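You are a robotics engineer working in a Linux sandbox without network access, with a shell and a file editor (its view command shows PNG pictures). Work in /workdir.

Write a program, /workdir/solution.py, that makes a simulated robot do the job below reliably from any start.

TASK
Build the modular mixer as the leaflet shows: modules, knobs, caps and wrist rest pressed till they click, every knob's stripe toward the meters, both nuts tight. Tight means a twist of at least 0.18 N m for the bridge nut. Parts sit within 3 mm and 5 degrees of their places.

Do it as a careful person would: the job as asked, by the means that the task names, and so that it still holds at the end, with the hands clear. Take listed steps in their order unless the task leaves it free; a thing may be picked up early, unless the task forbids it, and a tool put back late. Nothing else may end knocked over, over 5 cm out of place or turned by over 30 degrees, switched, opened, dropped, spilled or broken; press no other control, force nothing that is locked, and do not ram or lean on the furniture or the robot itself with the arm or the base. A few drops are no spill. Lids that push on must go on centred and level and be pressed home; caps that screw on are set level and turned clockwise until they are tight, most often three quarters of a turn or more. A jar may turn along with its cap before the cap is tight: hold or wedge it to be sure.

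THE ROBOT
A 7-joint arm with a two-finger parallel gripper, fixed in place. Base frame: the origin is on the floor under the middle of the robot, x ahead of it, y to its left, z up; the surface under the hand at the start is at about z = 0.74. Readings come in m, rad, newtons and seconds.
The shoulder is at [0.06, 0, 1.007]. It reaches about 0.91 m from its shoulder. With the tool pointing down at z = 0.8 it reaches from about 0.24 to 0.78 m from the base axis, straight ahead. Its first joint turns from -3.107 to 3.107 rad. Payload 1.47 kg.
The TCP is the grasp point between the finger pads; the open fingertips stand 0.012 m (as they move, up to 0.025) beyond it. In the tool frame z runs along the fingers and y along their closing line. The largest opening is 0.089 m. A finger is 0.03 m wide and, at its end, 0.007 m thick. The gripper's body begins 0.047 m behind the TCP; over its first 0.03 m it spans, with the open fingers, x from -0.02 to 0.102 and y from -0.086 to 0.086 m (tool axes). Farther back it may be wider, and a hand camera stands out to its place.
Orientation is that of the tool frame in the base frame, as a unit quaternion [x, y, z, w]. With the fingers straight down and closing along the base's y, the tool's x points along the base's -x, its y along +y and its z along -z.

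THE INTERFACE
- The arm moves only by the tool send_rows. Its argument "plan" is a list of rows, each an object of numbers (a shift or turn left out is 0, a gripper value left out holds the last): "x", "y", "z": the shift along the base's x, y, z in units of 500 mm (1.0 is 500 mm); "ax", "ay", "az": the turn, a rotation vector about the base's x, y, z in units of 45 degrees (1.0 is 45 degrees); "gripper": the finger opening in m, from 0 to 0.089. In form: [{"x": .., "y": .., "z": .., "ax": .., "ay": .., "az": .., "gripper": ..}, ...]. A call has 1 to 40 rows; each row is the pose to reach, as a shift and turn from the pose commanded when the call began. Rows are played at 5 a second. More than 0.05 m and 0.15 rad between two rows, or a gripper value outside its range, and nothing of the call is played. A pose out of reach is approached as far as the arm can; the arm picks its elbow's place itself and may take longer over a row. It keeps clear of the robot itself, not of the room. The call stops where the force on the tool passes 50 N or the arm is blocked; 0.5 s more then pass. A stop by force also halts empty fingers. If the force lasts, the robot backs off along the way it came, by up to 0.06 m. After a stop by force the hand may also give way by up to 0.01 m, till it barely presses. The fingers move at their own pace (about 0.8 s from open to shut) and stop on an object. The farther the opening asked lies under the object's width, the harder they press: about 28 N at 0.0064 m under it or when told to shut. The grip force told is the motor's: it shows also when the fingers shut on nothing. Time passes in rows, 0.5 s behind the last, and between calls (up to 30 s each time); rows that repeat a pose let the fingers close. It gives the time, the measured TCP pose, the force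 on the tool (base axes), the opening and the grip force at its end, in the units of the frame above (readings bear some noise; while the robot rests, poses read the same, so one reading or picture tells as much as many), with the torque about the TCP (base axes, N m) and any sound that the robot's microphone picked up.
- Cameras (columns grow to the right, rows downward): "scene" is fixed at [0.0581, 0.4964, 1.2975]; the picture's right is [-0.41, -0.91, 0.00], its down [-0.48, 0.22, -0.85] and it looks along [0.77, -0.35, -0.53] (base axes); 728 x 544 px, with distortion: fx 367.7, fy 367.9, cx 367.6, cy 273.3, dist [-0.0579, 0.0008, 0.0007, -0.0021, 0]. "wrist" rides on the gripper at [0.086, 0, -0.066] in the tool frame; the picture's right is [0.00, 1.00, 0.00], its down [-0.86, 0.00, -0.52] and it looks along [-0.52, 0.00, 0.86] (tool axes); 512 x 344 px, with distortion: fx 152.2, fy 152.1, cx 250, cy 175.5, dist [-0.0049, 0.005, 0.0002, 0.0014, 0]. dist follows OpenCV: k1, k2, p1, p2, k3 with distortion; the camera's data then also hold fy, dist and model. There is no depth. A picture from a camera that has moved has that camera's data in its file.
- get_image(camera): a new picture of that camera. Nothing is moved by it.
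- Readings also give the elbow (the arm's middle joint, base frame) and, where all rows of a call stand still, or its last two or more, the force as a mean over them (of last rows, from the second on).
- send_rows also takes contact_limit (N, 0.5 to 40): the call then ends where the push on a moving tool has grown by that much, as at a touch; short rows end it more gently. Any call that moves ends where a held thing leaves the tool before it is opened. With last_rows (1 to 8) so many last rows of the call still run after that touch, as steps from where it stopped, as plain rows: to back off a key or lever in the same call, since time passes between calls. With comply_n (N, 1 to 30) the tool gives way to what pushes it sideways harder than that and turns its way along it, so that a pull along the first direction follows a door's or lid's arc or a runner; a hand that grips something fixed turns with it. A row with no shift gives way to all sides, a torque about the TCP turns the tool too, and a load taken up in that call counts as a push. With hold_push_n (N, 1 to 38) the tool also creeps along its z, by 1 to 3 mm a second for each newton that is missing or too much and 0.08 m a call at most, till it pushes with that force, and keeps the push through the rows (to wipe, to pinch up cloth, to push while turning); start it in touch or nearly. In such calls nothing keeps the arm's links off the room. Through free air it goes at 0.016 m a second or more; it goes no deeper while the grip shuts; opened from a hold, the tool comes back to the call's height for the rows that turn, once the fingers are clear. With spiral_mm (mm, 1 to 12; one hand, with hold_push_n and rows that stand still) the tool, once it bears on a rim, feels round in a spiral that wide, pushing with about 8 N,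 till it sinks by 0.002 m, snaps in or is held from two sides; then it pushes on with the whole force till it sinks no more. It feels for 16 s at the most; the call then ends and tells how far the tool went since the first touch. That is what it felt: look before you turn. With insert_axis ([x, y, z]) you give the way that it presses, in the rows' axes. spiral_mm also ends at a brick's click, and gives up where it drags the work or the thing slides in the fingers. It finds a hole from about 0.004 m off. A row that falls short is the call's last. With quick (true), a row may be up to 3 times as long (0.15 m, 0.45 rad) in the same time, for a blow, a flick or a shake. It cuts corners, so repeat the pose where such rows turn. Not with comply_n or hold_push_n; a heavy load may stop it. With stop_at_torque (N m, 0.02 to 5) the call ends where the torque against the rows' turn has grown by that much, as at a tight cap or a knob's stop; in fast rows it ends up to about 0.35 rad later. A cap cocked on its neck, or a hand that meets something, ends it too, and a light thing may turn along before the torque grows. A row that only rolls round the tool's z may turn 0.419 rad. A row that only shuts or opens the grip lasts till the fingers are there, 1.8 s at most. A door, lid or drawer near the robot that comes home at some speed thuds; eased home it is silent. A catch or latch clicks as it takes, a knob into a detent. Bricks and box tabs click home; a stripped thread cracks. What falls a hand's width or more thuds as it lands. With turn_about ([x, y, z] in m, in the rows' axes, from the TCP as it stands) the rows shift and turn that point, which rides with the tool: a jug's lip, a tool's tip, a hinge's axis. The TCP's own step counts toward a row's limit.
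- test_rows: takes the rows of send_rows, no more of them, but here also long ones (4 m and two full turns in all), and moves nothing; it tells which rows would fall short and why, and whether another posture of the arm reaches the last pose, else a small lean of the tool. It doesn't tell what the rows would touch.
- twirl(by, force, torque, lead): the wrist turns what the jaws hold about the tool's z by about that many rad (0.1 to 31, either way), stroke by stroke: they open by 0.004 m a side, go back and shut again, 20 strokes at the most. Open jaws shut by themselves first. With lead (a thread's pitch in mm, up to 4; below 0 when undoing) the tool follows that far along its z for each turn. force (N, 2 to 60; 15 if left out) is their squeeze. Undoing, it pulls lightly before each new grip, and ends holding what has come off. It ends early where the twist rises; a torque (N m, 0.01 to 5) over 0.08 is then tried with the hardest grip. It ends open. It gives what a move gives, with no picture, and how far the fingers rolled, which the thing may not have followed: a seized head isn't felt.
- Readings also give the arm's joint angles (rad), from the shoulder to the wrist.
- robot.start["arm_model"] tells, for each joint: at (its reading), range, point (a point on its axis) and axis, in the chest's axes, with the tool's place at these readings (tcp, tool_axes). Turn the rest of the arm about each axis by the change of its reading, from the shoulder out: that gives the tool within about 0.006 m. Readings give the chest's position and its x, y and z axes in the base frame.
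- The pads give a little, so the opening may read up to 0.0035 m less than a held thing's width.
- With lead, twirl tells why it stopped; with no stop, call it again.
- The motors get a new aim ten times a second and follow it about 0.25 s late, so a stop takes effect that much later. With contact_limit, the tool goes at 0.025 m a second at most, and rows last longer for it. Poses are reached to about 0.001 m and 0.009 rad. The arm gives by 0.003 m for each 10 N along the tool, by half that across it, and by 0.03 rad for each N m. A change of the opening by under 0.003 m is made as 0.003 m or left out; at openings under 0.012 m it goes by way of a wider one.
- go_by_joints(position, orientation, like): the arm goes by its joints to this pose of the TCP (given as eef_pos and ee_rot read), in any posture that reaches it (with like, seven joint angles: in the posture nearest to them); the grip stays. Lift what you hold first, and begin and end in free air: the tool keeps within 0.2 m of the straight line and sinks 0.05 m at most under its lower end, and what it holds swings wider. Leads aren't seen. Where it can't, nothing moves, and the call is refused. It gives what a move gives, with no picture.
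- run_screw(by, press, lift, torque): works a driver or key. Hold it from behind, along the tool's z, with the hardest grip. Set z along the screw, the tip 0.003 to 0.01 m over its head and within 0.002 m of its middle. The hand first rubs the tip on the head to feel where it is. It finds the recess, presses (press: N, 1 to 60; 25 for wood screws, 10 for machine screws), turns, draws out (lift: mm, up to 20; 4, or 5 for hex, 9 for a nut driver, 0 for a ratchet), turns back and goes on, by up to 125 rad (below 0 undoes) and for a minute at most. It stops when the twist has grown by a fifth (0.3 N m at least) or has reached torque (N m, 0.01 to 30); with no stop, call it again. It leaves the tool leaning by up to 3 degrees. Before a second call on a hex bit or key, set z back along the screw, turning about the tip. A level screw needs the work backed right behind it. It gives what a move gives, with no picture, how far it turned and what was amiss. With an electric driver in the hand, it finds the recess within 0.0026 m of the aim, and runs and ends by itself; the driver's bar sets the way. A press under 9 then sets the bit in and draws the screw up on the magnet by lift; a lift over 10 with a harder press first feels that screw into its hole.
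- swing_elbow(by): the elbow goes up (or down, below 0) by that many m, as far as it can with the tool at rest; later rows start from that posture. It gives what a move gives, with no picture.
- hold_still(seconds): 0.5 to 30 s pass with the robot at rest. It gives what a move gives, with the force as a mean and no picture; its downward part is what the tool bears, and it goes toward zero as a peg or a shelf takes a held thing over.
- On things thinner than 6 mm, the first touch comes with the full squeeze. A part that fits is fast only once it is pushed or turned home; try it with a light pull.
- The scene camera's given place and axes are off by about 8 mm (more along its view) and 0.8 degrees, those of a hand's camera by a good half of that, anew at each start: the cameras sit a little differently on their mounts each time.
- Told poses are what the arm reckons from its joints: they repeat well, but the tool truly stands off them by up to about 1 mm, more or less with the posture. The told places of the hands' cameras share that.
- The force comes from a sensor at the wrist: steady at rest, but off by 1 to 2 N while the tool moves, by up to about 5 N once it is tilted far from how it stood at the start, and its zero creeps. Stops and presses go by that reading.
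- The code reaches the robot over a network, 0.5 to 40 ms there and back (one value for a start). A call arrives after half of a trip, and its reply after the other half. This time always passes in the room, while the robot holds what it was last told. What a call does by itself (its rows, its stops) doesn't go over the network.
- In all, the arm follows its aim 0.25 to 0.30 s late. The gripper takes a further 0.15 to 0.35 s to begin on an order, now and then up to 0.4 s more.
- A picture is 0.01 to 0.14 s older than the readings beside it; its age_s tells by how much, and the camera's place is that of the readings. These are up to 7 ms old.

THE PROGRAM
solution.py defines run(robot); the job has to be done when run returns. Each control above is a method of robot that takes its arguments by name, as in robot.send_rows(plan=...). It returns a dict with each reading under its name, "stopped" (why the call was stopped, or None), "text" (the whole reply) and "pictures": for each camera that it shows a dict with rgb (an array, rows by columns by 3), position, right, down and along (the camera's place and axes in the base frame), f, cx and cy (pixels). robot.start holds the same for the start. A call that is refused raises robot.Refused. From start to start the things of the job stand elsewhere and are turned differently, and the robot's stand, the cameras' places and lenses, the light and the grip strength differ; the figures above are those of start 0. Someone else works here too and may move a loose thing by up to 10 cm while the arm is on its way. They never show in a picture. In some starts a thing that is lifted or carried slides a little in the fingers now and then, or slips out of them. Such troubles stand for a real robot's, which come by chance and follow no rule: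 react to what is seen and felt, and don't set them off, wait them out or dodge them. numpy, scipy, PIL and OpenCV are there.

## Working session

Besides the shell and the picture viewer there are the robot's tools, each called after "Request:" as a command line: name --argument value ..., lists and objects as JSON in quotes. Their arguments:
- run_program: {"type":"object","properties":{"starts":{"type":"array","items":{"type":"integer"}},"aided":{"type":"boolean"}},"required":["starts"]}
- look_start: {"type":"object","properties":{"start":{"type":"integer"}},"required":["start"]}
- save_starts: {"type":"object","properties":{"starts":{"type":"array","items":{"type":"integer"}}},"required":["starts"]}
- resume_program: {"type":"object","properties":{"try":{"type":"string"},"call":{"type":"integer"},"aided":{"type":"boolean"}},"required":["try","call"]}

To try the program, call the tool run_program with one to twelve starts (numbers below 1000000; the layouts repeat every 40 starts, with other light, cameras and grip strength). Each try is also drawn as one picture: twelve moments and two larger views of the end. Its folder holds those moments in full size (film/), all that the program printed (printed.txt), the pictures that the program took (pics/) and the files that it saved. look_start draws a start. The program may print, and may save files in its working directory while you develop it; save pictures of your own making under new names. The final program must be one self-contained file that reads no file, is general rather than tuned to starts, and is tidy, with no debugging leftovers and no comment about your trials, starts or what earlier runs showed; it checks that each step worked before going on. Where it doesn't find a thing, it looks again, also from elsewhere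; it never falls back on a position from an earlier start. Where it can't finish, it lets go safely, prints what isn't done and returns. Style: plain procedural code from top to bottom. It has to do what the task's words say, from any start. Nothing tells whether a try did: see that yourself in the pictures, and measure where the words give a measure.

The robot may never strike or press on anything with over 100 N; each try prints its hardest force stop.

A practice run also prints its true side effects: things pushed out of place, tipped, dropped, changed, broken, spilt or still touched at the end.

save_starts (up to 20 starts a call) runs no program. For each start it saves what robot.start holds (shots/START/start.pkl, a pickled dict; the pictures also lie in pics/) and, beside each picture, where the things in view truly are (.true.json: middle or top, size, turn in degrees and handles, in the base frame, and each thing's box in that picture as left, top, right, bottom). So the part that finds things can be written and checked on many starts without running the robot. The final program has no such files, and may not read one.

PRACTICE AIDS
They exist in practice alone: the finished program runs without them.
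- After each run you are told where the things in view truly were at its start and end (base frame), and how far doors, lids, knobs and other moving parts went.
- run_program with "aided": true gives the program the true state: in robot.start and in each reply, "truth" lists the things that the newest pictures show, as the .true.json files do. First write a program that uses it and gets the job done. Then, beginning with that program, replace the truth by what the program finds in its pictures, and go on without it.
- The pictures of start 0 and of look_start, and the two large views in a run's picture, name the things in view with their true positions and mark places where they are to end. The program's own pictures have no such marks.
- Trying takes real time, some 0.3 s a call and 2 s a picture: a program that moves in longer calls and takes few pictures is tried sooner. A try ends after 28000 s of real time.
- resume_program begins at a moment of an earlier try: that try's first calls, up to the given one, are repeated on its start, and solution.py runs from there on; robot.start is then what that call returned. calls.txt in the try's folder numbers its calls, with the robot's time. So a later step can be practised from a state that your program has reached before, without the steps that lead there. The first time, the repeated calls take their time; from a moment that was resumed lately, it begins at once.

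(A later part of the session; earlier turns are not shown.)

```bash
cd /workdir; cat dev/core_cal.py dev/core_find.py dev/core_parts.py
```

```text
def calibrate(frame, shots):
    """Find how the camera sits on the hand from pictures of the frame, taken with the hand turned all ways."""
    for span, depth in ((0.016, 0.026), (0.006, 0.008), (0.003, 0.003)):
        start, rows, shifts, turns = frame["pose"], [], [], []
        for shot in shots:
            search(frame, [shot], {0: span, 1: span, 2: depth, 5: 2 * span})
            rows.append(np.hstack([np.eye(3)[:, :2], -camera(shot)[:3, :3]]))
            shifts.append(frame["pose"][:3, 3] - start[:3, 3])
            turns.append(turn_between(start, frame["pose"]))
            frame["pose"] = start
        step = np.linalg.lstsq(np.vstack(rows), np.concatenate(shifts), rcond=None)[0]
        frame["pose"] = shifted(start, np.r_[step[:2], 0]) @ pose(turn=np.median(turns, 0))
        state["mount"] = state["mount"] @ pose(step[2:])
    refine(frame, shots, ON_TABLE, mount=True)
    return refine(frame, shots, ON_TABLE, mount=True)


# ---------------------------------------------------------------- views from above

CELL = 0.002
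CORNER = np.array([-0.2, -1.0])
GRID = (650, 1000)


def cell_of(points):
    index = np.clip(np.rint((points[..., :2] - CORNER) / CELL).astype(int), 0, np.array(GRID) - 1)
    return index[..., 0], index[..., 1]


def cells_at(height, window=np.s_[:, :]):
    x, y = np.meshgrid(*[CORNER[i] + CELL * np.arange(GRID[i])[window[i]] for i in (0, 1)], indexing="ij")
    return np.stack([x, y, np.full(x.shape, TABLE + height)], -1)


def blur(image, sigma):
    return cv2.GaussianBlur(np.float32(image), (0, 0), sigma)


def oddness(tint, shade=0.3):
    """How far a tint is from the table's own; over 1 means that something else is there."""
    level = tint.mean(-1)
    return np.sqrt(np.sum((tint - level[..., None]) ** 2, -1) / 0.085 ** 2 + (level / shade) ** 2)


def table_colour(shots, where):
    """The colour that is both common and bright in these cells, as its logarithm."""
    points = cells_at(0)[::8, ::8][where[::8, ::8]]
    colours = np.vstack([sample(s["rgb"], project(s, points[visible(s, points)])) for s in shots])
    colours = np.log(np.maximum(colours, 0) + 8)[::len(colours) // 1500 + 1]
    return colours[np.argmax(np.sum(oddness(colours[:, None] - colours, 0.5) < 0.7, 1) * np.exp(2 * colours.mean(1)))]


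def radii():
    return np.linalg.norm(cells_at(0)[..., :2], axis=2)


def patches_of(shot):
    """The picture's logarithm at a quarter of its size; its smooth patches of about the table's colour, by number;
    and which of them shows at every fourth cell."""
    small = cv2.resize(np.log(blur(shot["rgb"], 0.6) + 8), None, fx=0.25, fy=0.25, interpolation=cv2.INTER_AREA)
    patches = ndimage.label(cv2.morphologyEx(small, cv2.MORPH_GRADIENT, np.ones((3, 3))).max(2) < 0.13)[0]
    seeds = np.bincount(patches.ravel(), (oddness(small - state["table"], 0.33) < 1).ravel())
    patches *= (seeds > 0.1 * np.bincount(patches.ravel()) + 2)[patches]
    cells, eye = cells_at(0, np.s_[::4, ::4]), camera(shot)[:3, 3]
    pixels = project(shot, cells)
    seen = in_picture(shot, pixels) & (eye[2] - TABLE > 0.35 * np.linalg.norm(cells - eye, axis=2))
    seen[seen] = ~behind(hand_boxes(shot["width"]), shot["tool"], eye, cells[seen], 0.003)
    pixels = np.int32((pixels + 0.5) / 4) * seen[..., None]
    return small, patches, patches[pixels[..., 1], pixels[..., 0]] * seen


def table_outline(shots):
    """The cells of the table: all round the patches that are bright and plain, as those of the floor are not."""
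    bare = False
    for shot in shots:
        small, patches, cells = patches_of(shot)
        level, cores = small.mean(2) - state["table"].mean(), patches * ndimage.binary_erosion(patches, np.ones((3, 3)))
        rough = np.abs(level - cv2.blur(level, (3, 3)))
        plain = [n for n in np.unique(cores)[1:] if np.sum(cores == n) > 15
                 and np.percentile(level[cores == n], 80) - 40 * np.percentile(rough[cores == n], 75) > -0.57]
        bare = bare | np.isin(cells, plain)
    hull = cv2.convexHull(np.int32(np.argwhere(ndimage.binary_opening(bare, np.ones((2, 2))))[:, ::-1] * 4))
    return cv2.fillConvexPoly(np.zeros(GRID, np.uint8), hull, 1) > 0


def tint_of(shot):
    """The picture as the logarithm of its colours over the table's colour in the same light."""
    if "tint" not in shot:
        small, patches, cells = patches_of(shot)
        on, off = (np.bincount(cells[where[::4, ::4]], minlength=patches.max() + 1) for where in (state["top"], ~state["top"]))
        smooth, field = (patches > 0) & (on >= 0.1 * off)[patches], state["table"]
        for shade in (0.5, 0.4, 0.3, 0.3, 0.3, 0.3):
            bare = ((oddness(small - field, shade) < 1) & smooth)[..., None]
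            sums = np.concatenate([small * bare, bare], 2)
            sums = blur(sums, 2.5) + 0.05 * blur(sums, 10) + 1e-4 * np.r_[state["table"], 1]
            field = sums[..., :3] / sums[..., 3:]
        shot["tint"] = np.float32(np.log(blur(shot["rgb"], 0.6) + 8) - cv2.resize(field, shot["rgb"].shape[1::-1]))
    return shot["tint"]


def unexplained(shot, parts):
    """Which pixels show neither the hand nor one of these parts."""
    rows, columns = shot["rgb"].shape[:2]
    pixels = np.stack(np.meshgrid(np.arange(0.5, columns, 2), np.arange(0.5, rows, 2)), -1)
    rays = cv2.undistortPoints(pixels.reshape(-1, 1, 2), shot["k"], shot["dist"])[:, 0]
    eye, far = camera(shot)[:3, 3], apply(camera(shot), np.c_[rays, np.ones(len(rays))])
    hidden = behind(hand_boxes(shot["width"]), shot["tool"], eye, far, 0.003)
    for thing in parts:
        hidden |= behind(MODELS[thing["kind"]]["boxes"], place_in(thing, shot), eye, far, 0.002)
    return cv2.resize(np.float32(~hidden).reshape(pixels.shape[:2]), (columns, rows))


def around(point, radius):
    low, high = cell_of(point[:2] - radius), cell_of(point[:2] + radius)
    return np.s_[low[0]:high[0] + 1, low[1]:high[1] + 1]


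def top_view(shots, height, on_frame=False):
    """The tint from straight above at this height, without the known parts; where it is seen; its least oddness.
    A view of what lies on the frame keeps the frame and its long parts in."""
    parts = [t for t in known() if not on_frame or all(t is not b for b in base())]
    total, least = np.zeros(GRID + (4,), np.float32), np.full(GRID, np.inf, np.float32)
    for shot in shots:
        eye = camera(shot)[:3, 3]
        window = around(eye, 1.9 * (eye[2] - TABLE))
        cells = cells_at(height, window)
        pixels = project(shot, cells)
        steep = (eye[2] - TABLE - height) / np.linalg.norm(cells - eye, axis=2)
        seen = in_picture(shot, pixels) & (sample(unexplained(shot, parts), pixels) > 0.9) & (steep > 0.45)
        tint = sample(tint_of(shot), pixels)
        total[window] += np.dstack([tint, np.ones(seen.shape)]) * (seen * steep ** 12)[..., None]
        least[window] = np.minimum(least[window], np.where(seen, oddness(tint), np.inf))
    return total[..., :3] / np.maximum(total[..., 3:], 1e-12), total[..., 3] > 0, least


def disc(radius):
    return cv2.getStructuringElement(cv2.MORPH_ELLIPSE, (2 * int(round(radius / CELL)) + 1,) * 2)


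def opened(mask, radius):
    return cv2.morphologyEx(np.uint8(mask), cv2.MORPH_OPEN, disc(radius)) > 0


def grown(mask, radius):
    return cv2.dilate(np.uint8(mask), disc(radius)) > 0


def map_table(shots):
    """The table's outline, and where tall things that aren't parts stand on it."""
    state["top"] = table_outline(shots)
    tint, seen, least = top_view(shots, 0)
    coloured = (oddness(tint, np.inf) > 2) & (tint.max(2) > -0.8) & (radii() > 0.6)
    tall = opened(seen & (least > 1) & (state["top"] | coloured), 0.03)
    state["tall"] = np.float32(grown(tall, 0.012)) * 0.3
    white = np.all(np.abs(shades(blur(tint, 3)) - (0.35, 0, 0)) < (0.3, 0.15, 0.9), 2)
    paper = ndimage.label(opened(tall & white, 0.02))[0]
    if paper.any():
        leaflet = paper == np.bincount(paper[paper > 0]).argmax()
        rim = cv2.boxPoints(cv2.minAreaRect(np.int32(np.argwhere(leaflet)))) * CELL + CORNER
        back = max((side / np.linalg.norm(side) for side in np.roll(rim, 1, 0) - rim), key=lambda way: way @ rim.mean(0))
        slope = np.maximum(1.9 * (cells_at(0)[..., :2] @ back - np.min(rim @ back) + 0.008), 0)
        state["tall"] = np.float32(np.where(grown(leaflet, 0.08), np.minimum(state["tall"], slope), state["tall"]))


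def shades(tint):
    """A tint as redness, greenness and brightness."""
    return tint @ np.array([[1, -0.5, 1 / 3], [0, 1, 1 / 3], [-1, -0.5, 1 / 3]], np.float32)


# ---------------------------------------------------------------- finding the parts

# The long parts from above: height, length and width in mm, the sides that may then be down, how many places to try.
OUTLINES = (("module", 37, 189, 43, slice(0, 1), 10), ("module", 41, 158, 36, slice(1, 3), 12),
            ("bridge", 31, 207, 35, slice(4), 4), ("rest", 15, 206, 29, slice(4), 4))


def peaks(score, least, apart, count):
    """The highest cells of a map, each as its index and its place."""
    score, found = score.copy(), []
    while len(found) < count and score.max() > least:
        index = np.unravel_index(score.argmax(), GRID)
        found.append((index, CORNER + CELL * np.array(index)))
        score[around(found[-1][1], apart)] = least
    return found


def nearest(shots, point, count):
    shots = [s for s in shots if in_picture(s, project(s, point), 12)
             and not behind(hand_boxes(s["width"]), s["tool"], camera(s)[:3, 3], point[None], 0.003)[0]]
    return sorted(shots, key=lambda s: np.linalg.norm(camera(s)[:3, 3] - point))[:count]


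def outlines(shots, height, length, width, count, on_frame=False):
    """The places and headings at which a level rectangle (in mm) at this height matches the edges best."""
    tint, seen, _ = top_view(shots, height * MM, on_frame)
    window = ndimage.find_objects(np.uint8(seen & grown(state["top"], 0.04)))[0]
    tint, seen = tint[window], seen[window]
    gx, gy = (g * ~grown(~seen, 0.002)[..., None] for g in np.gradient(tint, axis=(0, 1)))
    c, s = (blur(g.sum(2), 0.9)[::2, ::2] for g in (gx * gx - gy * gy, 2 * gx * gy))
    odd = blur(np.minimum(oddness(tint), 1) * seen, 1)[::2, ::2]
    u, v = np.mgrid[-45:46, -45:46] * 2 * CELL / MM
    angles, scores = np.radians(np.arange(0, 180, 2.5)), []
    for angle in angles:
        along, across = np.abs(u * np.cos(angle) + v * np.sin(angle)), np.abs(v * np.cos(angle) - u * np.sin(angle))
        slope = c * np.cos(2 * angle) + s * np.sin(2 * angle)
        ends, sides = (1 - 0.035 / (np.sqrt(np.maximum(k * slope, 0)) + 0.035) for k in (1, -1))
        layers = [(sides, 1.0, np.maximum(1 - np.abs(across - width / 2) / 4, 0) * (along < length / 2)),
                  (ends, 0.5, np.maximum(1 - np.abs(along - length / 2) / 5, 0) * (across < width / 2)),
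                  (odd, 0.6, (along < length / 2) & (across < width / 2))]
        scores.append(sum(cv2.filter2D(np.float32(image), -1, np.float32(weight * band / band.sum()))
                          for image, weight, band in layers))
    score, angle = np.zeros(GRID), np.zeros(GRID)
    score[window][::2, ::2], angle[window][::2, ::2] = np.max(scores, 0), angles[np.argmax(scores, 0)]
    return [(*place, angle[index]) for index, place in peaks(score * ~grown(~state["top"], 0.016), 0.9, 0.014, count)]


def mark_score(thing, shots):
    """Above zero if the pictures show the part's dark marks where its pose puts them, below zero if they don't."""
    marks, scores = MODELS[thing["kind"]]["marks"], [0.0]
    for shot in shots if len(marks) else ():
        place = place_in(thing, shot)
        points, beside = apply(place, marks[:, :3]), marks[:, 3:6] @ place[:3, :3].T
        sight = camera(shot)[:3, 3] - points
        facing = np.sum(sight * (marks[:, 6:] @ place[:3, :3].T), 1) / np.linalg.norm(sight, axis=1)
        seen = (facing > 0.25) & visible(shot, points, thing)
        on, left, right = (sample(tint_of(shot), project(shot, points + s * beside)).mean(1) for s in (0, 1, -1))
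        scores += list(np.clip((np.minimum(left, right) - on) / 0.12 - 1, -1, 1)[seen])
    return np.sum(scores) / (len(scores) + 3)


def colour_at(thing, points, shots):
    """The usual tint at these points of a part, as redness, greenness and brightness."""
    tints = [np.zeros((0, 3))]
    for shot in shots:
        at = apply(place_in(thing, shot), points)
        tints.append(sample(tint_of(shot), project(shot, at))[visible(shot, at, thing)])
    tints = np.vstack(tints)
    return shades(np.median(tints, 0)) if len(tints) > 2 else None


def stripe_slant(knob, shots, turn):
    """What is left of the stripe's turn beyond this one, from a line through its middle on the knob's top."""
    across, along = np.arange(-3.25, 3.3, 0.25), np.arange(0.5, 7.6, 0.5)
    points = apply(pose(turn=UP * turn), np.array([[(x, y, 18) for x in across] for y in along]) * MM)
    rows, moment, inertia = np.c_[np.ones(len(along)), -along], 0.0, 1e-6
    for shot in shots:
        at = apply(place_in(knob, shot), points)
        light = sample(shot["rgb"], project(shot, at)).min(2)
        light = light - np.linspace(light[:, :2].mean(1), light[:, -2:].mean(1), len(across), axis=1)
        ridge = np.maximum(light - 0.4 * light.max(1, keepdims=True), 0) + 1e-9
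        offsets = ridge @ across / ridge.sum(1)
        weight = seen = (visible(shot, at[:, len(across) // 2], knob) & (light.max(1) > 10)) / 0.2 ** 2
        for _ in range(3):
            spread = np.linalg.inv(rows.T @ (rows * weight[:, None]) + np.diag([1, 1e-3]))
            step = spread @ rows.T @ (weight * offsets)
            weight = seen / (1 + ((offsets - rows @ step) / 0.2) ** 2)
        moment, inertia = moment + step[1] / spread[1, 1], inertia + 1 / spread[1, 1]
    return moment / inertia


def stripe(knob, shots):
    """The turn about a knob's axis that brings the model's stripe onto the one in the pictures; how plainly it shows."""
    radial = np.roll(circle(120), -30, 0)
    total, count = np.zeros(120), np.zeros(120)
    for shot in shots:
        place = place_in(knob, shot)
        eye = apply(inverse(place), camera(shot)[:3, 3])
        for radius, height in ((3.5, 18), (5, 18), (6.5, 18), (8.8, 14), (9, 11), (9.2, 8), (9.3, 5)):
            points = (radial * radius + UP * height) * MM
            facing = np.sum((eye - points) * (UP if height == 18 else radial), 1) / np.linalg.norm(eye - points, axis=1)
            seen = (facing > 0.25) & visible(shot, apply(place, points), knob)
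            light = np.log(np.maximum(sample(shot["rgb"], project(shot, apply(place, points))).min(1), 0) + 40)
            side = int(round(57 / radius))
            seen &= np.roll(seen, side) & np.roll(seen, -side)
            total += seen * (light - (np.roll(light, side) + np.roll(light, -side)) / 2)
            count += seen
    total = ndimage.gaussian_filter1d(total / np.sqrt(count + 1), 1.5, mode="wrap")
    best = int(total.argmax())
    near = np.arange(-4, 5)
    weight = np.maximum(total[(best + near) % 120] - 0.7 * total[best], 1e-9)
    turn = (best + near @ weight / weight.sum()) * np.pi / 60
    return wrap(turn + stripe_slant(knob, shots, turn)), total[best] / np.sqrt(count[best] + 1)


def believed(turn):
    """How much of a knob's newly measured turn to take: a small one is mostly noise."""
    return turn * (1 - 0.7 / (1 + (turn / 0.09) ** 4))


def fitted(kind, place, shots, span, turn):
    """A part of this kind fitted near this pose, with a merit that says how well the pictures bear it out."""
    trial = {"kind": kind, "pose": place, "merit": 0.0}
    shots = nearest(shots, middle(trial), 3)
    if shots:
        round_about_up = kind in ("knob", "nut") and abs(place[2, 2]) > 0.8
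        match = fit_lying(trial, shots, span, 0 if round_about_up else turn)
        if len(shots) > 1 and match > 0.25 and propped(trial):
            match, trial["pose"] = max((match, trial["pose"]), (fit_propped(trial, shots) - 0.04, trial["pose"]), key=lambda f: f[0])
        trial["merit"] = match + 0.15 * mark_score(trial, shots) + 0.15 * (kind == "module")
        if kind == "knob":
            angle, plain = stripe(trial, shots)
            trial["merit"] += 0.15 * np.clip(plain / 0.15 - 1, -1, 1) * (plain != 0)
            if upright(trial):
                trial["pose"] = trial["pose"] @ pose(turn=UP * angle)
    return trial


def merit(trial):
    return trial["merit"]


def best_face(kind, place, floor, shots, faces):
    """The best fit of a part near this pose, resting on any of these sides; a small part may be turned any way."""
    trials, (x, y, _) = [], apply(place, MODELS[kind]["middle"])
    for down in faces:
        yaws = np.arange(8 if abs(down[2]) < 0.9 else 4 if kind == "cap" else 1) * np.pi / 4
        for yaw in yaws if kind in SMALL else heading(place[:, 0]) + np.array([0, np.pi]):
            trials.append(fitted(kind, resting(kind, down, x, y, yaw, floor), shots, 0.005, 0.4 if kind in SMALL else 0.04))
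            trials[-1]["merit"] += 0.06 * upright(trials[-1])
    best = max(trials, key=merit)
    if kind == "nut" and upright(best):
        # A nut's hub shows only faintly, so one that lies upside down passes for upright unless the fits are far apart.
        return next((t for t in trials if t["pose"][2, 2] < -0.8 and t["merit"] > best["merit"] - 0.23), best)
    return best


def colour_masks(tint):
    redness, greenness, brightness = np.moveaxis(shades(tint), -1, 0)
    return {"red": (redness > 0.6) & (greenness < -0.18 * redness), "gold": (redness > 0.6) & (greenness > 0.03 * redness),
            "blue": redness < -0.2, "white": (np.abs(redness - 0.35) < 0.17) & (np.abs(greenness) < 0.08) & (brightness > -0.25)}


def spots(shots, height, on_frame):
    """For each colour, where a spot of it the size of a knob shows at this height."""
    tint, seen, _ = top_view(shots, height, on_frame)
    allowed, found = state["top"] & (state["tall"] < 0.025), {}
    inside, outside = np.float32(disc(0.008)), np.float32(disc(0.026) - np.pad(disc(0.018), 4))
    for colour, mask in colour_masks(tint).items():
        mask = np.float32(mask & seen)
        score = cv2.filter2D(mask, -1, inside / inside.sum()) - 1.5 * cv2.filter2D(mask, -1, outside / outside.sum())
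        found[colour] = [place for _, place in peaks(blur(score, 1.5) * allowed, 0.15, 0.017, 8)]
    return found


def heights(without=None):
    """How high things stand over each cell of the table, with a little to spare all round."""
    out = np.zeros(GRID, np.float32)
    for thing in known():
        if thing is not without and "grip" not in thing:
            shape, back = MODELS[thing["kind"]], inverse(thing["pose"])
            window = around(middle(thing), np.linalg.norm(shape["half"]) + 0.004)
            cells = cells_at(0.3, window)
            enter, leave = crossing(shape["boxes"], apply(back, cells.reshape(-1, 3)), -back[:3, 2], 0.0002)
            out[window] = np.maximum(out[window], np.where(enter < leave, 0.3 - enter, 0).max(0).reshape(cells.shape[:2]))
    return cv2.dilate(out, np.ones((3, 3)))


def rise(points, relief):
    """How far the points would have to rise to be above the relief."""
    return relief[cell_of(points)] + TABLE - points[:, 2]


def core_of(kind, place):
    """Points well inside a part."""
    shape = MODELS[kind]
    return apply(place, shape["middle"] + (shape["skin"] - shape["middle"]) * np.maximum(1 - 0.005 / shape["half"], 0.6))


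def settled(kind, place, relief):
    """The pose in which a part comes to rest when it is lowered onto the relief from this one."""
    for span in (0.24, 0.16, 0.06, 0.02):
        points, centre = apply(place, MODELS[kind]["skin"]), apply(place, MODELS[kind]["middle"])
        tilts = np.array(list(product(np.linspace(-span, span, 9), np.linspace(-span, span, 9), [0])))
        lifts = np.max(rise(points, relief) - tilts @ np.cross(points - centre, UP).T, 1)
        best = np.argmin(lifts + 0.002 * np.linalg.norm(tilts, axis=1))
        place = pose(centre + UP * lifts[best], tilts[best]) @ shifted(place, -centre)
    return place


def adopt(trials, least):
    """Take the best fits for the missing parts, where no other part is; places that have misled before count less."""
    for trial in trials:
        doubts = sum(kind == trial["kind"] and np.linalg.norm(middle(trial) - at) < 0.015 for kind, at in state["misled"])
        trial["worth"] = trial["merit"] - 0.08 * doubts
    for trial in sorted(trials, key=lambda t: -t["worth"]):
        wanted = [t for t in missing(trial["kind"]) if trial.get("colour") in (None, t["colour"])]
        if wanted and trial["worth"] > least and np.mean(rise(core_of(trial["kind"], trial["pose"]), heights()) > 0.002) < 0.25:
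            wanted[0]["pose"] = trial["pose"]


def colour_fits(trial, shots):
    """Whether a long part has the colour of its kind: the wrist rest is brown, the bridge dark at its ends."""
    shape = MODELS[trial["kind"]]
    ends = np.outer([-98, -94, -80, -75, 75, 80, 94, 98], (MM, 0, 0)) + shape["middle"] - underside(trial["pose"]) * shape["half"]
    colour = None if trial["kind"] == "module" else colour_at(trial, ends, nearest(shots, middle(trial), 3))
    if colour is None:
        return True
    return 0.38 < colour[0] < 1.2 and colour[1] < 0.1 if trial["kind"] == "rest" else colour[0] < 0.45 and colour[2] < -0.4


def long_trials(shots, lift):
    """Fits of the missing long parts where their outlines show: on the table, or about so many mm above it."""
    relief, trials = heights(), []
    for kind, height, length, width, faces, count in OUTLINES:
        for x, y, yaw in outlines(shots, height + lift, length, width, count + lift // 5, lift > 0) if missing(kind) else ():
            places = [resting(kind, down, x, y, yaw + end, TABLE + lift * MM) for down in RESTS_ON[kind][faces] for end in (0, np.pi)]
            if lift:
                lowered = [(place, settled(kind, place, relief)) for place in places]
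                places = [low for place, low in lowered if abs(apply(low - place, MODELS[kind]["middle"])[2]) < 0.016]
            trials += sorted((fitted(kind, place, shots, 0.013, 0.04) for place in places), key=merit)[-1:]
    return [t for t in trials if t["merit"] > 0.55 and colour_fits(t, shots)]


def bay_trials(shots):
    """Fits of a missing module that has dropped part of the way into a free bay."""
    free = [seat for kind, name, seat in SEATS[:4] if all(t["colour"] != name for t in base())] if missing("module") else []
    return [fitted("module", things[0]["pose"] @ shifted(seat, UP * up) @ pose(turn=(tilt, 0, 0)), shots, 0.006, 0.02)
            for seat in free for up, tilt in ((0.008, 0), (0.024, 0), (0.016, 0.17), (0.016, -0.17))]


def find_long(shots, fallen=False):
    """Look for the missing long parts; one that has fallen may lie on the frame or on other parts."""
    adopt(long_trials(shots, 0), 0.75 if fallen else 0.7)
    propped = sum((long_trials(shots, lift) for lift in (8, 24, 42, 60)), bay_trials(shots)) if fallen else []
    for least in (0.61, 0.55):
        adopt(long_trials(shots, 0) + propped, least)


def find_small(shots, floor, all_faces):
    """Look for the missing small parts on what stands about so high: the table, the frame's deck or the bridge."""
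    wanted = {t["colour"]: t["kind"] for t in missing() if t["kind"] in SMALL}
    found, trials = spots(shots, floor + 0.013, floor > 0) if wanted else {}, []
    relief = heights()
    for colour, kind in wanted.items():
        for place in found[colour]:
            if -0.01 < relief[cell_of(place)] - floor < 0.028:
                faces = RESTS_ON[kind] if all_faces else SIDES[:1]
                trials.append(dict(best_face(kind, flat(*place, 0), TABLE + floor, shots, faces), colour=colour))
    adopt(trials, 0.55 if all_faces else 0.48)


def find(shots):
    """Look for all missing parts in these pictures."""
    fallen = any("last seen" in t for t in missing())
    find_long(shots, fallen)
    for floor, all_faces in [(0, False), (0, True)] + [(DECK, True), (DECK + 0.03, True)] * fallen:
        find_small(shots, floor, all_faces)


def strange_places(shots):
    """Where the table shows something that no known part explains, the largest first."""
    tint, seen, least = top_view(shots, 0.005)
    odd = opened(seen & (least > 1.2) & ~grown(~state["top"], 0.01) & (state["tall"] == 0) & (heights() == 0), 0.006)
    return [np.r_[place, TABLE] for _, place in peaks(blur(odd, 12), 0.03, 0.07, 6)]


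def gone(thing, shot):
    """Whether the picture shows bare table where a loose part should be."""
    shape = MODELS[thing["kind"]]
    steps = np.linspace(-0.8, 0.8, 13)[:, None] * np.eye(3)[shape["half"].argmax()] * shape["half"]
    points = apply(thing["pose"], shape["middle"] + steps * (0.4 if thing["kind"] in SMALL else 1))
    points[:, 2] += 0.5 * np.min(shape["half"])
    eye = camera(shot)[:3, 3]
    seen = visible(shot, points, None, thing) & (eye[2] - points[:, 2] > 0.6 * np.linalg.norm(eye - points, axis=1))
    bare = oddness(sample(tint_of(shot), project(shot, points))) < 0.55
    return np.sum(bare & seen) > (11 if thing["kind"] in SMALL else 1)


def module_name(module, shots, names):
    """Which of these names the colour of an upright module's plate stands for."""
    plate = np.array([(x, y, 37) for x in (-15, 15) for y in (-88, -20, 10, 20, 45, 55, 75, 85)]) * MM
    colour = colour_at(module, plate, shots)
    return None if colour is None else min(names, key=lambda name: np.linalg.norm((colour - PLATES[name]) * (1, 2, 1)))
```

```bash
cd /workdir; cat dev/core_arm.py dev/core_plan.py dev/new_fallen.py
```

```text
# ---------------------------------------------------------------- the arm

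SHOULDER = np.array([0.06, 0.0, 1.007])
WIDE = 0.089


def wrist(position, axis):
    """The wrist's distance from the shoulder, and where the tool's x points when the last joint is at zero."""
    p = position - 0.247 * axis - SHOULDER
    out = p - axis * (p @ axis)
    return np.hypot(np.linalg.norm(out) - 0.076, p @ axis), out / np.linalg.norm(out)


def spin_of(tool):
    out = wrist(tool[:3, 3], tool[:3, 2])[1]
    return np.arctan2(np.cross(tool[:3, 0], out) @ tool[:3, 2], out @ tool[:3, 0])


def tool_at(position, axis, spin):
    axis = axis / np.linalg.norm(axis)
    out = wrist(position, axis)[1]
    x = out * np.cos(spin) + np.cross(out, axis) * np.sin(spin)
    return pose(position, np.column_stack([x, np.cross(axis, x), axis]))


def reachable(tool, spare=0.0):
    stretch = wrist(tool[:3, 3], tool[:3, 2])[0]
    behind_tool = tool[:3, 3] - 0.2 * tool[:3, 2]
    return (0.16 < stretch < 0.644 - spare and abs(spin_of(tool)) < 2.9 - 12 * spare
            and min(np.hypot(*tool[:2, 3]), np.hypot(*behind_tool[:2])) > 0.23 + spare)


def take_reading(reply):
    state["reply"], state["width"] = reply, reply["width"]
    state["tool"] = pose(reply["eef_pos"] + state["bias"], Rotation.from_quat(reply["ee_rot"]).as_matrix())
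    if "heard" in reply["text"]:
        state["heard"] += reply["text"].split("heard")[1].splitlines()[0]
    return reply


def play(poses, opening=None, **limits):
    """Send poses as rows; returns why the arm stopped early, or None."""
    for first in range(0, len(poses), 40):
        rows, aim = [], state["aim"]
        for target in poses[first:first + 40]:
            values = np.r_[(target[:3, 3] - aim[:3, 3]) / 0.5, turn_between(aim, target) / (np.pi / 4)]
            rows.append(dict(zip(("x", "y", "z", "ax", "ay", "az"), values.tolist())))
            if opening is not None:
                rows[-1]["gripper"] = float(opening)
        reply = take_reading(state["robot"].send_rows(plan=rows, **limits))
        stopped = reply["stopped"] or ("out of reach" if "out of reach" in reply["text"] else None)
        astray = np.linalg.norm(state["tool"][:3, 3] - target[:3, 3]) > 0.002
        state["aim"] = state["tool"] if stopped or astray or "hold_push_n" in limits else target
        if stopped:
            return stopped
    return None


def straight(a, b, step=0.04, turn_step=0.13):
    shift, turn = b[:3, 3] - a[:3, 3], turn_between(a, b)
    count = int(max(np.linalg.norm(shift) / step, np.linalg.norm(turn) / turn_step)) + 1
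    return [pose(a[:3, 3] + shift * s, pose(turn=turn * s)[:3, :3] @ a[:3, :3]) for s in np.arange(1, count + 1) / count]


def move(target, opening=None, step=0.04, **limits):
    return play(straight(state["aim"], target, step) + [target], opening, **limits)


def set_grip(opening):
    return play([state["aim"]] * 3, opening)


def settle(target, within):
    """Reach a pose closely, by aiming off by what is left over."""
    stopped = move(target, step=0.01)
    for _ in range(3):
        shift, turn = target[:3, 3] - state["tool"][:3, 3], turn_between(state["tool"], target)
        if stopped or np.linalg.norm(shift[:2]) < within and np.linalg.norm(turn) < 8 * within:
            break
        stopped = move(pose(state["aim"][:3, 3] + shift * (0.8, 0.8, 0), pose(turn=turn)[:3, :3] @ state["aim"][:3, :3]))
    return stopped


def polar(tool):
    """A tool pose as azimuth, radius, height, its axis seen from that azimuth, and the last joint's angle."""
    azimuth = heading(tool[:3, 3])
    return np.r_[azimuth, np.hypot(*tool[:2, 3]), tool[2, 3], tool[:3, 2] @ flat(0, 0, azimuth)[:3, :3], spin_of(tool)]


def from_polar(v):
    turn = flat(0, 0, v[0])[:3, :3]
    return tool_at(turn @ (v[1], 0, v[2]), turn @ v[3:6], v[6])


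def sweep(a, b):
    """Poses from one polar pose to another, on an arc round the base."""
    count = 1
    while True:
        poses = [from_polar(v) for v in np.linspace(a, b, count + 1)]
        worst = max(max(np.linalg.norm(p[:3, 3] - q[:3, 3]) / 0.022, np.linalg.norm(turn_between(p, q)) / 0.13)
                    for p, q in zip(poses, poses[1:]))
        if worst < 1 and abs(a[6] - b[6]) < 2 * count:
            return poses
        count = max(count + 1, int(count * min(worst, 4)))


def look():
    """A picture from the hand's camera."""
    shot = make_shot(state["robot"].get_image(camera="wrist")["pictures"]["wrist"], state["width"])
    change = shot["tool"][:3, 3] - state["tool"][:3, 3]
    state["bias"], state["aim"], state["tool"] = state["bias"] + change, shifted(state["aim"], change), shot["tool"]
    return shot


def outward(azimuth, radius, height, tilt, spin=0.0):
    return from_polar(np.array([azimuth, radius, height, np.sin(tilt), 0, -np.cos(tilt), spin]))


def unwind(target):
    """Go to a pose high over the table in the plain posture: elbow up, last joint near its middle."""
    take_reading(state["robot"].go_by_joints(
        position=(target[:3, 3] - state["bias"]).tolist(), orientation=Rotation.from_matrix(target[:3, :3]).as_quat().tolist(),
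        like=[float(heading(target[:3, 3] - SHOULDER)), 0.0, 0.0, 2.0, 0.0, 1.0, -float(spin_of(target))]))
    state["aim"] = state["tool"]


# ---------------------------------------------------------------- room to move

GAP = 0.006
HAND_SKINS = {}


def hand_skin(opening):
    """Points on the fingers, the gripper's body, its camera and the wrist, in the tool frame."""
    key = int(round(opening / MM))
    if key not in HAND_SKINS:
        body = [(-0.025, 0.106, -0.05, 0.05, -0.1, -0.044), (-0.044, 0.044, -0.06, 0.06, -0.16, -0.06),
                (-0.055, 0.055, -0.055, 0.055, -0.31, -0.16)]
        HAND_SKINS[key] = np.vstack([skin(hand_boxes(key * MM)[1:], 0.005), skin(body, 0.011)])
    return HAND_SKINS[key]


def lift_for(tool, points, relief):
    """How far the hand, as these points, and the wrist's joint would have to rise to be above the relief."""
    joint = tool[:3, 3] - 0.247 * tool[:3, 2] - 0.076 * wrist(tool[:3, 3], tool[:3, 2])[1]
    return rise(np.vstack([apply(tool, points), joint + 0.055 * (np.array(circle(8) + [0 * UP]) - UP)]), relief).max()


def fits(tool, opening, relief):
    return reachable(tool, 0.009) and lift_for(tool, hand_skin(opening), relief) < -0.0015


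def ground(spare=0.0, without=None):
    """The relief of the parts, widened by so much, and of the tall things; a frame that isn't found may be anywhere."""
    return np.maximum(cv2.dilate(heights(without), disc(spare)), np.maximum(state["tall"], 0.095 * (things[0]["pose"] is None)))


def travel(target, opening=None):
    """Up, across and down onto the target. A held part is kept low, just clear of what it passes."""
    part, start = held(), state["aim"]
    points = hand_skin(state["width"] if opening is None else opening)
    if part:
        points = np.vstack([points, apply(part["grip"], MODELS[part["kind"]]["skin"])])
    relief, spare = (ground(0.01), 0.012) if part else (ground(0.016), 0.025)
    ways = []
    for radius in (1.0, 0.62, 0.5, 0.4):
        stops = [polar(t) for t in (start, start, target, target)]
        stops[1][1], stops[2][1] = min(stops[1][1], radius), min(stops[2][1], radius)
        way = [start] + [p for a, b in zip(stops, stops[1:]) if np.any(a != b) for p in sweep(a, b)[1:]]
        level = np.array([p[2, 3] for p in way])
        needed = level + spare + np.array([lift_for(p, points, relief) for p in way])
        needed = ndimage.maximum_filter1d(needed if part else np.maximum(needed, level), 5, mode="nearest")
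        needed[[0, -1]] = np.maximum(needed, level)[[0, -1]]
        apart = np.abs(np.subtract.outer(np.arange(len(way)), np.arange(len(way))))
        way = [shifted(p, UP * up) for p, up in zip(way, np.max(needed - 0.018 * apart, 1) - level)]
        ways.append((max(p[2, 3] for p in way) + 0.001 * len(way) + 0.1 * sum(not reachable(p) for p in way), way))
    way = min(ways, key=lambda w: w[0])[1]
    rows = straight(start, way[0], 0.02 if part else 0.04) + way + way[-1:] + straight(way[-1], target, 0.02 if part else 0.04)
    stopped = play(rows + [target], opening)
    if stopped:
        move(shifted(state["tool"], UP * 0.05), step=0.02)
    return stopped


def over(tool, opening, least):
    """The pose straight above this one from which the hand, opened so far, is clear of everything."""
    return shifted(tool, UP * max(least, lift_for(tool, hand_skin(opening), ground(0.004)) + 0.012))


# ---------------------------------------------------------------- how to take a part and where to put it

STEEPEST = np.cos(np.radians(57))
LET_GO_TILTS = {"module": (0,), "bridge": (0, 36), "rest": (0, 42), "knob": (0, 15, 28), "cap": (0, 15, 28), "nut": (0, 15, 25)}


def underside(place):
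    """The part's own axis that points down."""
    down = -place[2, :3]
    return np.sign(down) * (np.abs(down) == np.abs(down).max())


def grips(thing, relief, pitches, shifts=(0,), rolls=(0,)):
    """Ways to pinch a part where it lies, the best first. The hand may be pitched about its closing line, shifted along
    the fingers' width or rolled off the part's faces. "reach" is the hand's pose at the part, "grip" the part's in the hand."""
    place, found, down, roomy = thing["pose"], [], underside(thing["pose"]), ground(0.006, thing)
    level = [pinch for pinch in MODELS[thing["kind"]]["pinches"] if abs(pinch[1] @ down) < 0.1]
    for pinch, way, pitch, shift, roll in product(level, (1, -1), np.radians(pitches), shifts, np.radians(rolls)):
        centre, axis, width, depths, drawback = pinch
        y, z = way * axis, down * np.cos(pitch) + np.cross(axis, down) * np.sin(pitch)
        square, opening = pose(centre, np.column_stack([np.cross(y, z), y, z])), width + 2 * GAP + 0.04 * abs(roll)
        for depth in depths:
            back = pose((shift * MM, 0, depth - fingertip(width)))
            reach = square @ pose(turn=(roll, 0, 0)) @ back
            tool = place @ reach
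            if -tool[2, 2] > STEEPEST and fits(tool, opening, relief):
                balks = sum(np.linalg.norm((tool - t)[:3, 2:] * (0.03, 1)) < 0.006 and abs(tool[:, 1] @ t[:, 1]) > 0.97
                            for t in state["balked"])
                cost = (drawback + 0.5 * pitch ** 2 + 70 * (depths[0] - depth) + 0.02 * spin_of(tool) ** 2 + 0.04 * abs(shift)
                        + 2 * abs(roll) + 0.3 * (lift_for(tool, hand_skin(opening), roomy) > 0) + 0.7 * balks)
                found.append({"cost": cost, "reach": reach, "grip": inverse(square @ back), "width": width,
                              "opening": opening, "drawback": drawback})
    return sorted(found, key=lambda g: g["cost"])


def free_seats(thing):
    """The free seats on the frame that this part belongs on, in each turn that it may have there."""
    taken = [t["seat"][:3, 3] for t in things if "seat" in t]
    turns = {"cap": 2, "rest": 2, "nut": 12}.get(thing["kind"], 1)
    return [seat @ pose(turn=UP * 2 * np.pi * i / turns) for kind, colour, seat in SEATS for i in range(turns)
            if kind == thing["kind"] and thing["colour"] in (None, colour) and not any(np.allclose(seat[:3, 3], t) for t in taken)]


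def plan_mounting(thing, relief):
    """A grip with which a part that stands upright on the table goes straight onto a seat, or None."""
    if not upright(thing) or propped(thing):
        return None
    place, plans, at_seat = thing["pose"], [], ground(without=thing)
    for grip in [g for g in grips(thing, relief, (0,)) if g["drawback"] < 0.5][:40]:
        for seat in free_seats(thing):
            tool = things[0]["pose"] @ seat @ inverse(grip["grip"])
            cost = grip["cost"] + 0.03 * spin_of(tool) ** 2 + 0.02 * abs(spin_of(tool) - spin_of(place @ inverse(grip["grip"])))
            if thing["kind"] == "knob":
                cost += 0.15 * (1 - grip["grip"][0, 1]) + 0.3 * abs(grip["grip"][1, 1])
            plans.append((cost, tool, dict(grip, seat=seat)))
    return next((plan for _, tool, plan in sorted(plans, key=lambda p: p[0]) if fits(tool, plan["width"] + 0.008, at_seat)), None)


def laid(kind, place, down):
    """The part turned the shortest way till this side of it is down, and lowered onto the table."""
    now = place[:3, :3] @ down / np.linalg.norm(down)
    axis = np.cross(now, -UP)
    turn = pose(turn=axis / max(np.linalg.norm(axis), 1e-9) * np.arccos(np.clip(-now[2], -1, 1)))
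    place = pose(place[:3, 3], turn[:3, :3] @ place[:3, :3])
    return shifted(place, UP * (TABLE - apply(place, MODELS[kind]["corners"])[:, 2].min()))


def turn_overs(thing, relief):
    """Ways to turn a part a quarter turn toward upright: a grip, the side to let go on, the side that it ends on."""
    kind, place, down = thing["kind"], thing["pose"], underside(thing["pose"])
    sides = np.array(SIDES[:1] if down[2] < 0.5 else SIDES[2:], float)
    ways = []
    for grip in grips(thing, relief, (0, 20, -20, 30, -30, 38, -38, 45, -45, 52, -52)):
        for side in sides:
            for tilt in np.radians(LET_GO_TILTS[kind]):
                lean = side * np.cos(tilt) + down * np.sin(tilt)
                tool = laid(kind, place, lean) @ inverse(grip["grip"])
                if -tool[2, 2] > STEEPEST and apply(tool, hand_skin(grip["width"] + 0.008))[:, 2].min() > TABLE + 0.0015:
                    ways.append(dict(grip, cost=grip["cost"] + tilt ** 2 + 1 + tool[2, 2], lean=lean, side=side))
    return sorted(ways, key=lambda w: w["cost"])


def landings(thing, way, avoid=None):
    """Poses on a free part of the table at which the hand can let go of the part, the nearest first."""
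    kind, shape = thing["kind"], MODELS[thing["kind"]]
    relief = ground(0.004, thing)
    free = state["top"] & (relief == 0)
    if avoid is not None:
        free[around(avoid, 0.07)] = False
    free = ndimage.distance_transform_edt(free) * CELL
    lying = laid(kind, thing["pose"], way["lean"])
    centre = apply(lying, shape["middle"])
    places = cells_at(0)[::12, ::12][free[::12, ::12] > 0.04]
    radii = np.hypot(*places[:, :2].T)
    costs = np.linalg.norm(places - centre, axis=1) + 2 * np.maximum(np.abs(radii - 0.5) - 0.12, 0)
    yaws, given = np.radians(np.arange(-180, 180, 20)), []
    for index in np.argsort(costs[:, None] + 0.03 * np.abs(yaws), None)[:8000]:
        spot, yaw = places[index // len(yaws)], yaws[index % len(yaws)]
        if all(np.linalg.norm(spot - p) > 0.05 or abs(wrap(yaw - q)) > 0.8 for p, q in given):
            place = flat(*spot[:2], yaw, 0) @ shifted(lying, -centre * (1, 1, 0))
            tool = place @ inverse(way["grip"])
            if (free[cell_of(apply(place, shape["skin"][::3]))].min() > 0.024 and abs(spin_of(tool)) < 2.5
                    and fits(tool, way["width"] + 2 * GAP, relief)):
                given.append((spot, yaw))
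                yield place


def moves(thing, relief):
    """Ways to take a part and lay it down again on the same side; awkward grips are tried only if there is no other."""
    kind, place = thing["kind"], thing["pose"]
    side = np.array(max(RESTS_ON[kind] + SIDES, key=lambda d: np.dot(d, -place[2, :3]) + 0.01 * (d in RESTS_ON[kind])), float)
    found = grips(thing, relief, range(-48, 49, 12))
    if not found and kind in SMALL:
        found = grips(thing, relief, range(-54, 55, 6), shifts=(0, 5, -5, 9, -9))
    elif not found:
        found = grips(thing, relief, range(-48, 49, 12), rolls=(10, -10, 18, -18, 26, -26))
    return [dict(grip, lean=side, side=side) for grip in found]


def plan_next(thing):
    """What to do with a part: mount it, else turn it over, else move it to where one of these can be done."""
    kind, place, relief = thing["kind"], thing["pose"], ground()
    plan = plan_mounting(thing, relief)
    if plan:
        return plan
    for find_ways in [moves] if upright(thing) or propped(thing) else [turn_overs, moves]:
        for way in find_ways(thing, relief)[:16:2]:
            for landing in list(islice(landings(thing, way), 8)):
                thing["pose"] = laid(kind, landing, way["side"])
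                good = plan_mounting(thing, ground()) if upright(thing) else turn_overs(thing, ground())
                thing["pose"], plan = place, plan or dict(way, landing=landing)
                if good:
                    return dict(way, landing=landing)
        if plan:
            return plan
    return None


def plan_clearing(thing):
    """A loose neighbour that keeps the hand from this part and a plan to move it away, or None twice."""
    for other in sorted(loose(), key=lambda t: np.linalg.norm(middle(t) - middle(thing)))[1:6]:
        if moves(thing, ground(without=other)):
            for way in moves(other, ground())[:8]:
                for landing in landings(other, way, middle(thing)):
                    return other, dict(way, landing=landing)
    return None, None


# ---------------------------------------------------------------- long parts that have fallen onto something

def edge_maps(shot):
    """For eight directions across, how plainly an edge runs through or next to each pixel."""
    if "edges" not in shot:
        gy, gx = np.gradient(np.log(blur(shot["rgb"], 0.7) + 25), axis=(0, 1))
        steps = [1.5 * np.linalg.norm(gx * x + gy * y, axis=2) for x, y, _ in circle(16)[:8]]
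        steps = [np.float32(np.maximum(step - 0.7 * other, 0)) for step, other in zip(steps, np.roll(steps, 4, 0))]
        shot["edges"] = np.array([blur(cv2.dilate(s / (s + 0.15), np.ones((2, 2))), 0.6) for s in steps]) * (unexplained(shot, []) > 0.9)
    return shot["edges"]


def edge_match(shot, points, ways):
    """How plainly the picture shows an edge at each of these points, running that way."""
    at = project(shot, points)
    along, seen = project(shot, points + MM * ways) - at, in_picture(shot, at)
    across = np.rint(np.arctan2(along[..., 0], -along[..., 1]) * 8 / np.pi).astype(int) % 8
    at = np.rint(at).astype(int) * seen[..., None]
    return edge_maps(shot)[across, at[..., 1], at[..., 0]] * seen


def rays(shot, pixels):
    """The directions, in the base frame, in which the camera sees these pixels."""
    flat_on = cv2.undistortPoints(np.float64(pixels).reshape(-1, 1, 2), shot["k"], shot["dist"])[:, 0]
    return (np.c_[flat_on, np.ones(len(flat_on))] @ camera(shot)[:3, :3].T).reshape(pixels.shape[:-1] + (3,))


def lines_in_the_air(shots, count):
    """Long straight edges that stand above all that is known, each as its two ends, the plainest first."""
    sights, found, relief = [], [], heights()
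    for shot in shots:
        layers = np.uint8(np.clip(95 * np.log(shot["rgb"] / 18 + 1), 0, 255))
        ends = np.vstack([cv2.createLineSegmentDetector().detect(layers[..., i].copy())[0] for i in (0, 2)]).reshape(-1, 2, 2)
        sights.append((camera(shot)[:3, 3], rays(shot, ends[np.linalg.norm(ends[:, 0] - ends[:, 1], axis=1) > 30])))
    for (eye, own), (other_eye, others) in permutations(sights, 2):
        normals = np.cross(others[:, 0], others[:, 1])
        found.append((eye + own[:, None] * ((normals @ (other_eye - eye))[:, None] / np.einsum("iek,jk->ije", own, normals))[..., None]).reshape(-1, 2, 3))
    ends = np.vstack(found)
    length = np.linalg.norm(ends[:, 1] - ends[:, 0], axis=1)
    ends = ends[(length > 0.05) & (length < 0.215) & np.all(np.abs(ends[..., 2] - TABLE - 0.1) < 0.11, 1)]
    points = np.linspace(ends[:, 0], ends[:, 1], 16, axis=1)
    clear = np.median(points[..., 2] - TABLE - relief[cell_of(points)], 1)
    keep = (clear > 0.0025) & (clear < 0.11) & np.all(state["top"][cell_of(points)] & (state["tall"][cell_of(points)] == 0), 1)
    ends, points, lines = ends[keep], points[keep], []
    way = ends[:, 1:] - ends[:, :1]
    length = np.linalg.norm(way[:, 0], axis=1)
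    plain = np.sort([edge_match(shot, points, way / length[:, None, None]).mean(1) for shot in shots], 0)[-3:]
    for index in np.argsort(-(plain[0] + plain.mean(0)) * np.sqrt(length)):
        if len(lines) < count and all(np.linalg.norm(np.cross(ends[index] - a, b - a), axis=1).max() > 0.004 * np.linalg.norm(b - a) for a, b in lines):
            lines.append(ends[index])
    return lines


def rate(kind, places, shots):
    """How well the edges of a part in each of many poses match the pictures."""
    shape, total, count = MODELS[kind], 0.0, 0.0
    edges = shape["edges"][::len(shape["edges"]) // 150 + 1]
    sides = np.array([v / np.linalg.norm(v) for v in product(np.arange(-2.5, 3), repeat=3)])
    shown = np.array([~behind(shape["hides"], np.eye(4), shape["middle"] + 0.25 * side, edges[:, :3], -0.0007) for side in sides])
    points, ways = (np.einsum("nij,kj->nki", places[:, :3, :3], v) for v in (edges[:, :3], edges[:, 3:6]))
    points += places[:, None, :3, 3]
    for shot in shots:
        toward = np.einsum("nij,ni->nj", places[:, :3, :3], camera(shot)[:3, 3] - points.mean(1))
        seen = shown[np.argmax(toward @ sides.T, 1)]
        total, count = total + np.sum(seen * (edge_match(shot, points, ways) - 0.2), 1), count + seen.sum(1)
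    return total / np.sqrt(count * len(edges) * len(shots))


def fallen_trials(kind, shots):
    """Fits of a long part in any pose: each of its long edges is laid on each line in the air, rolled and slid."""
    shape, relief, found = MODELS[kind], heights(), []
    long = np.eye(3)[shape["half"].argmax()]
    square = np.array([np.cross(long, UP), long, UP]).T
    edges = np.unique([c - c * long for box in shape["boxes"] if np.diff(box)[::2] @ long > 0.1 for c in product(*box.reshape(3, 2))], axis=0)
    hung = np.array([pose(turn=(0, roll, 0)) @ pose(turn=UP * end) @ inverse(pose(edge, square))
                     for edge in edges for end in (0, np.pi) for roll in np.radians(np.arange(0, 360, 6))])
    slides = np.array([local(0, y, 0) for y in range(-75, 76, 3)])
    for a, b in lines_in_the_air(shots, 12):
        way = (b - a) / np.linalg.norm(b - a)
        across = np.cross(way, UP + MM) / np.linalg.norm(np.cross(way, UP + MM))
        on_line = pose((a + b) / 2, np.column_stack([across, way, np.cross(across, way)]))
        core = np.einsum("nij,kj->nki", (on_line @ hung)[:, :3], np.c_[core_of(kind, np.eye(4)), np.ones(len(shape["skin"]))][::12])
        free = hung[np.mean(relief[cell_of(core)] + TABLE - core[..., 2] > 0.002, 1) < 0.25]
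        if len(free):
            best = free[np.argsort(-rate(kind, on_line @ free, shots))[:16]]
            places = (on_line @ slides[:, None] @ best).reshape(-1, 4, 4)
            rates = rate(kind, places, shots).reshape(len(slides), -1)
            found += [(rates[i, j], places[i * len(best) + j]) for j, i in enumerate(rates.argmax(0))]
    return found
```

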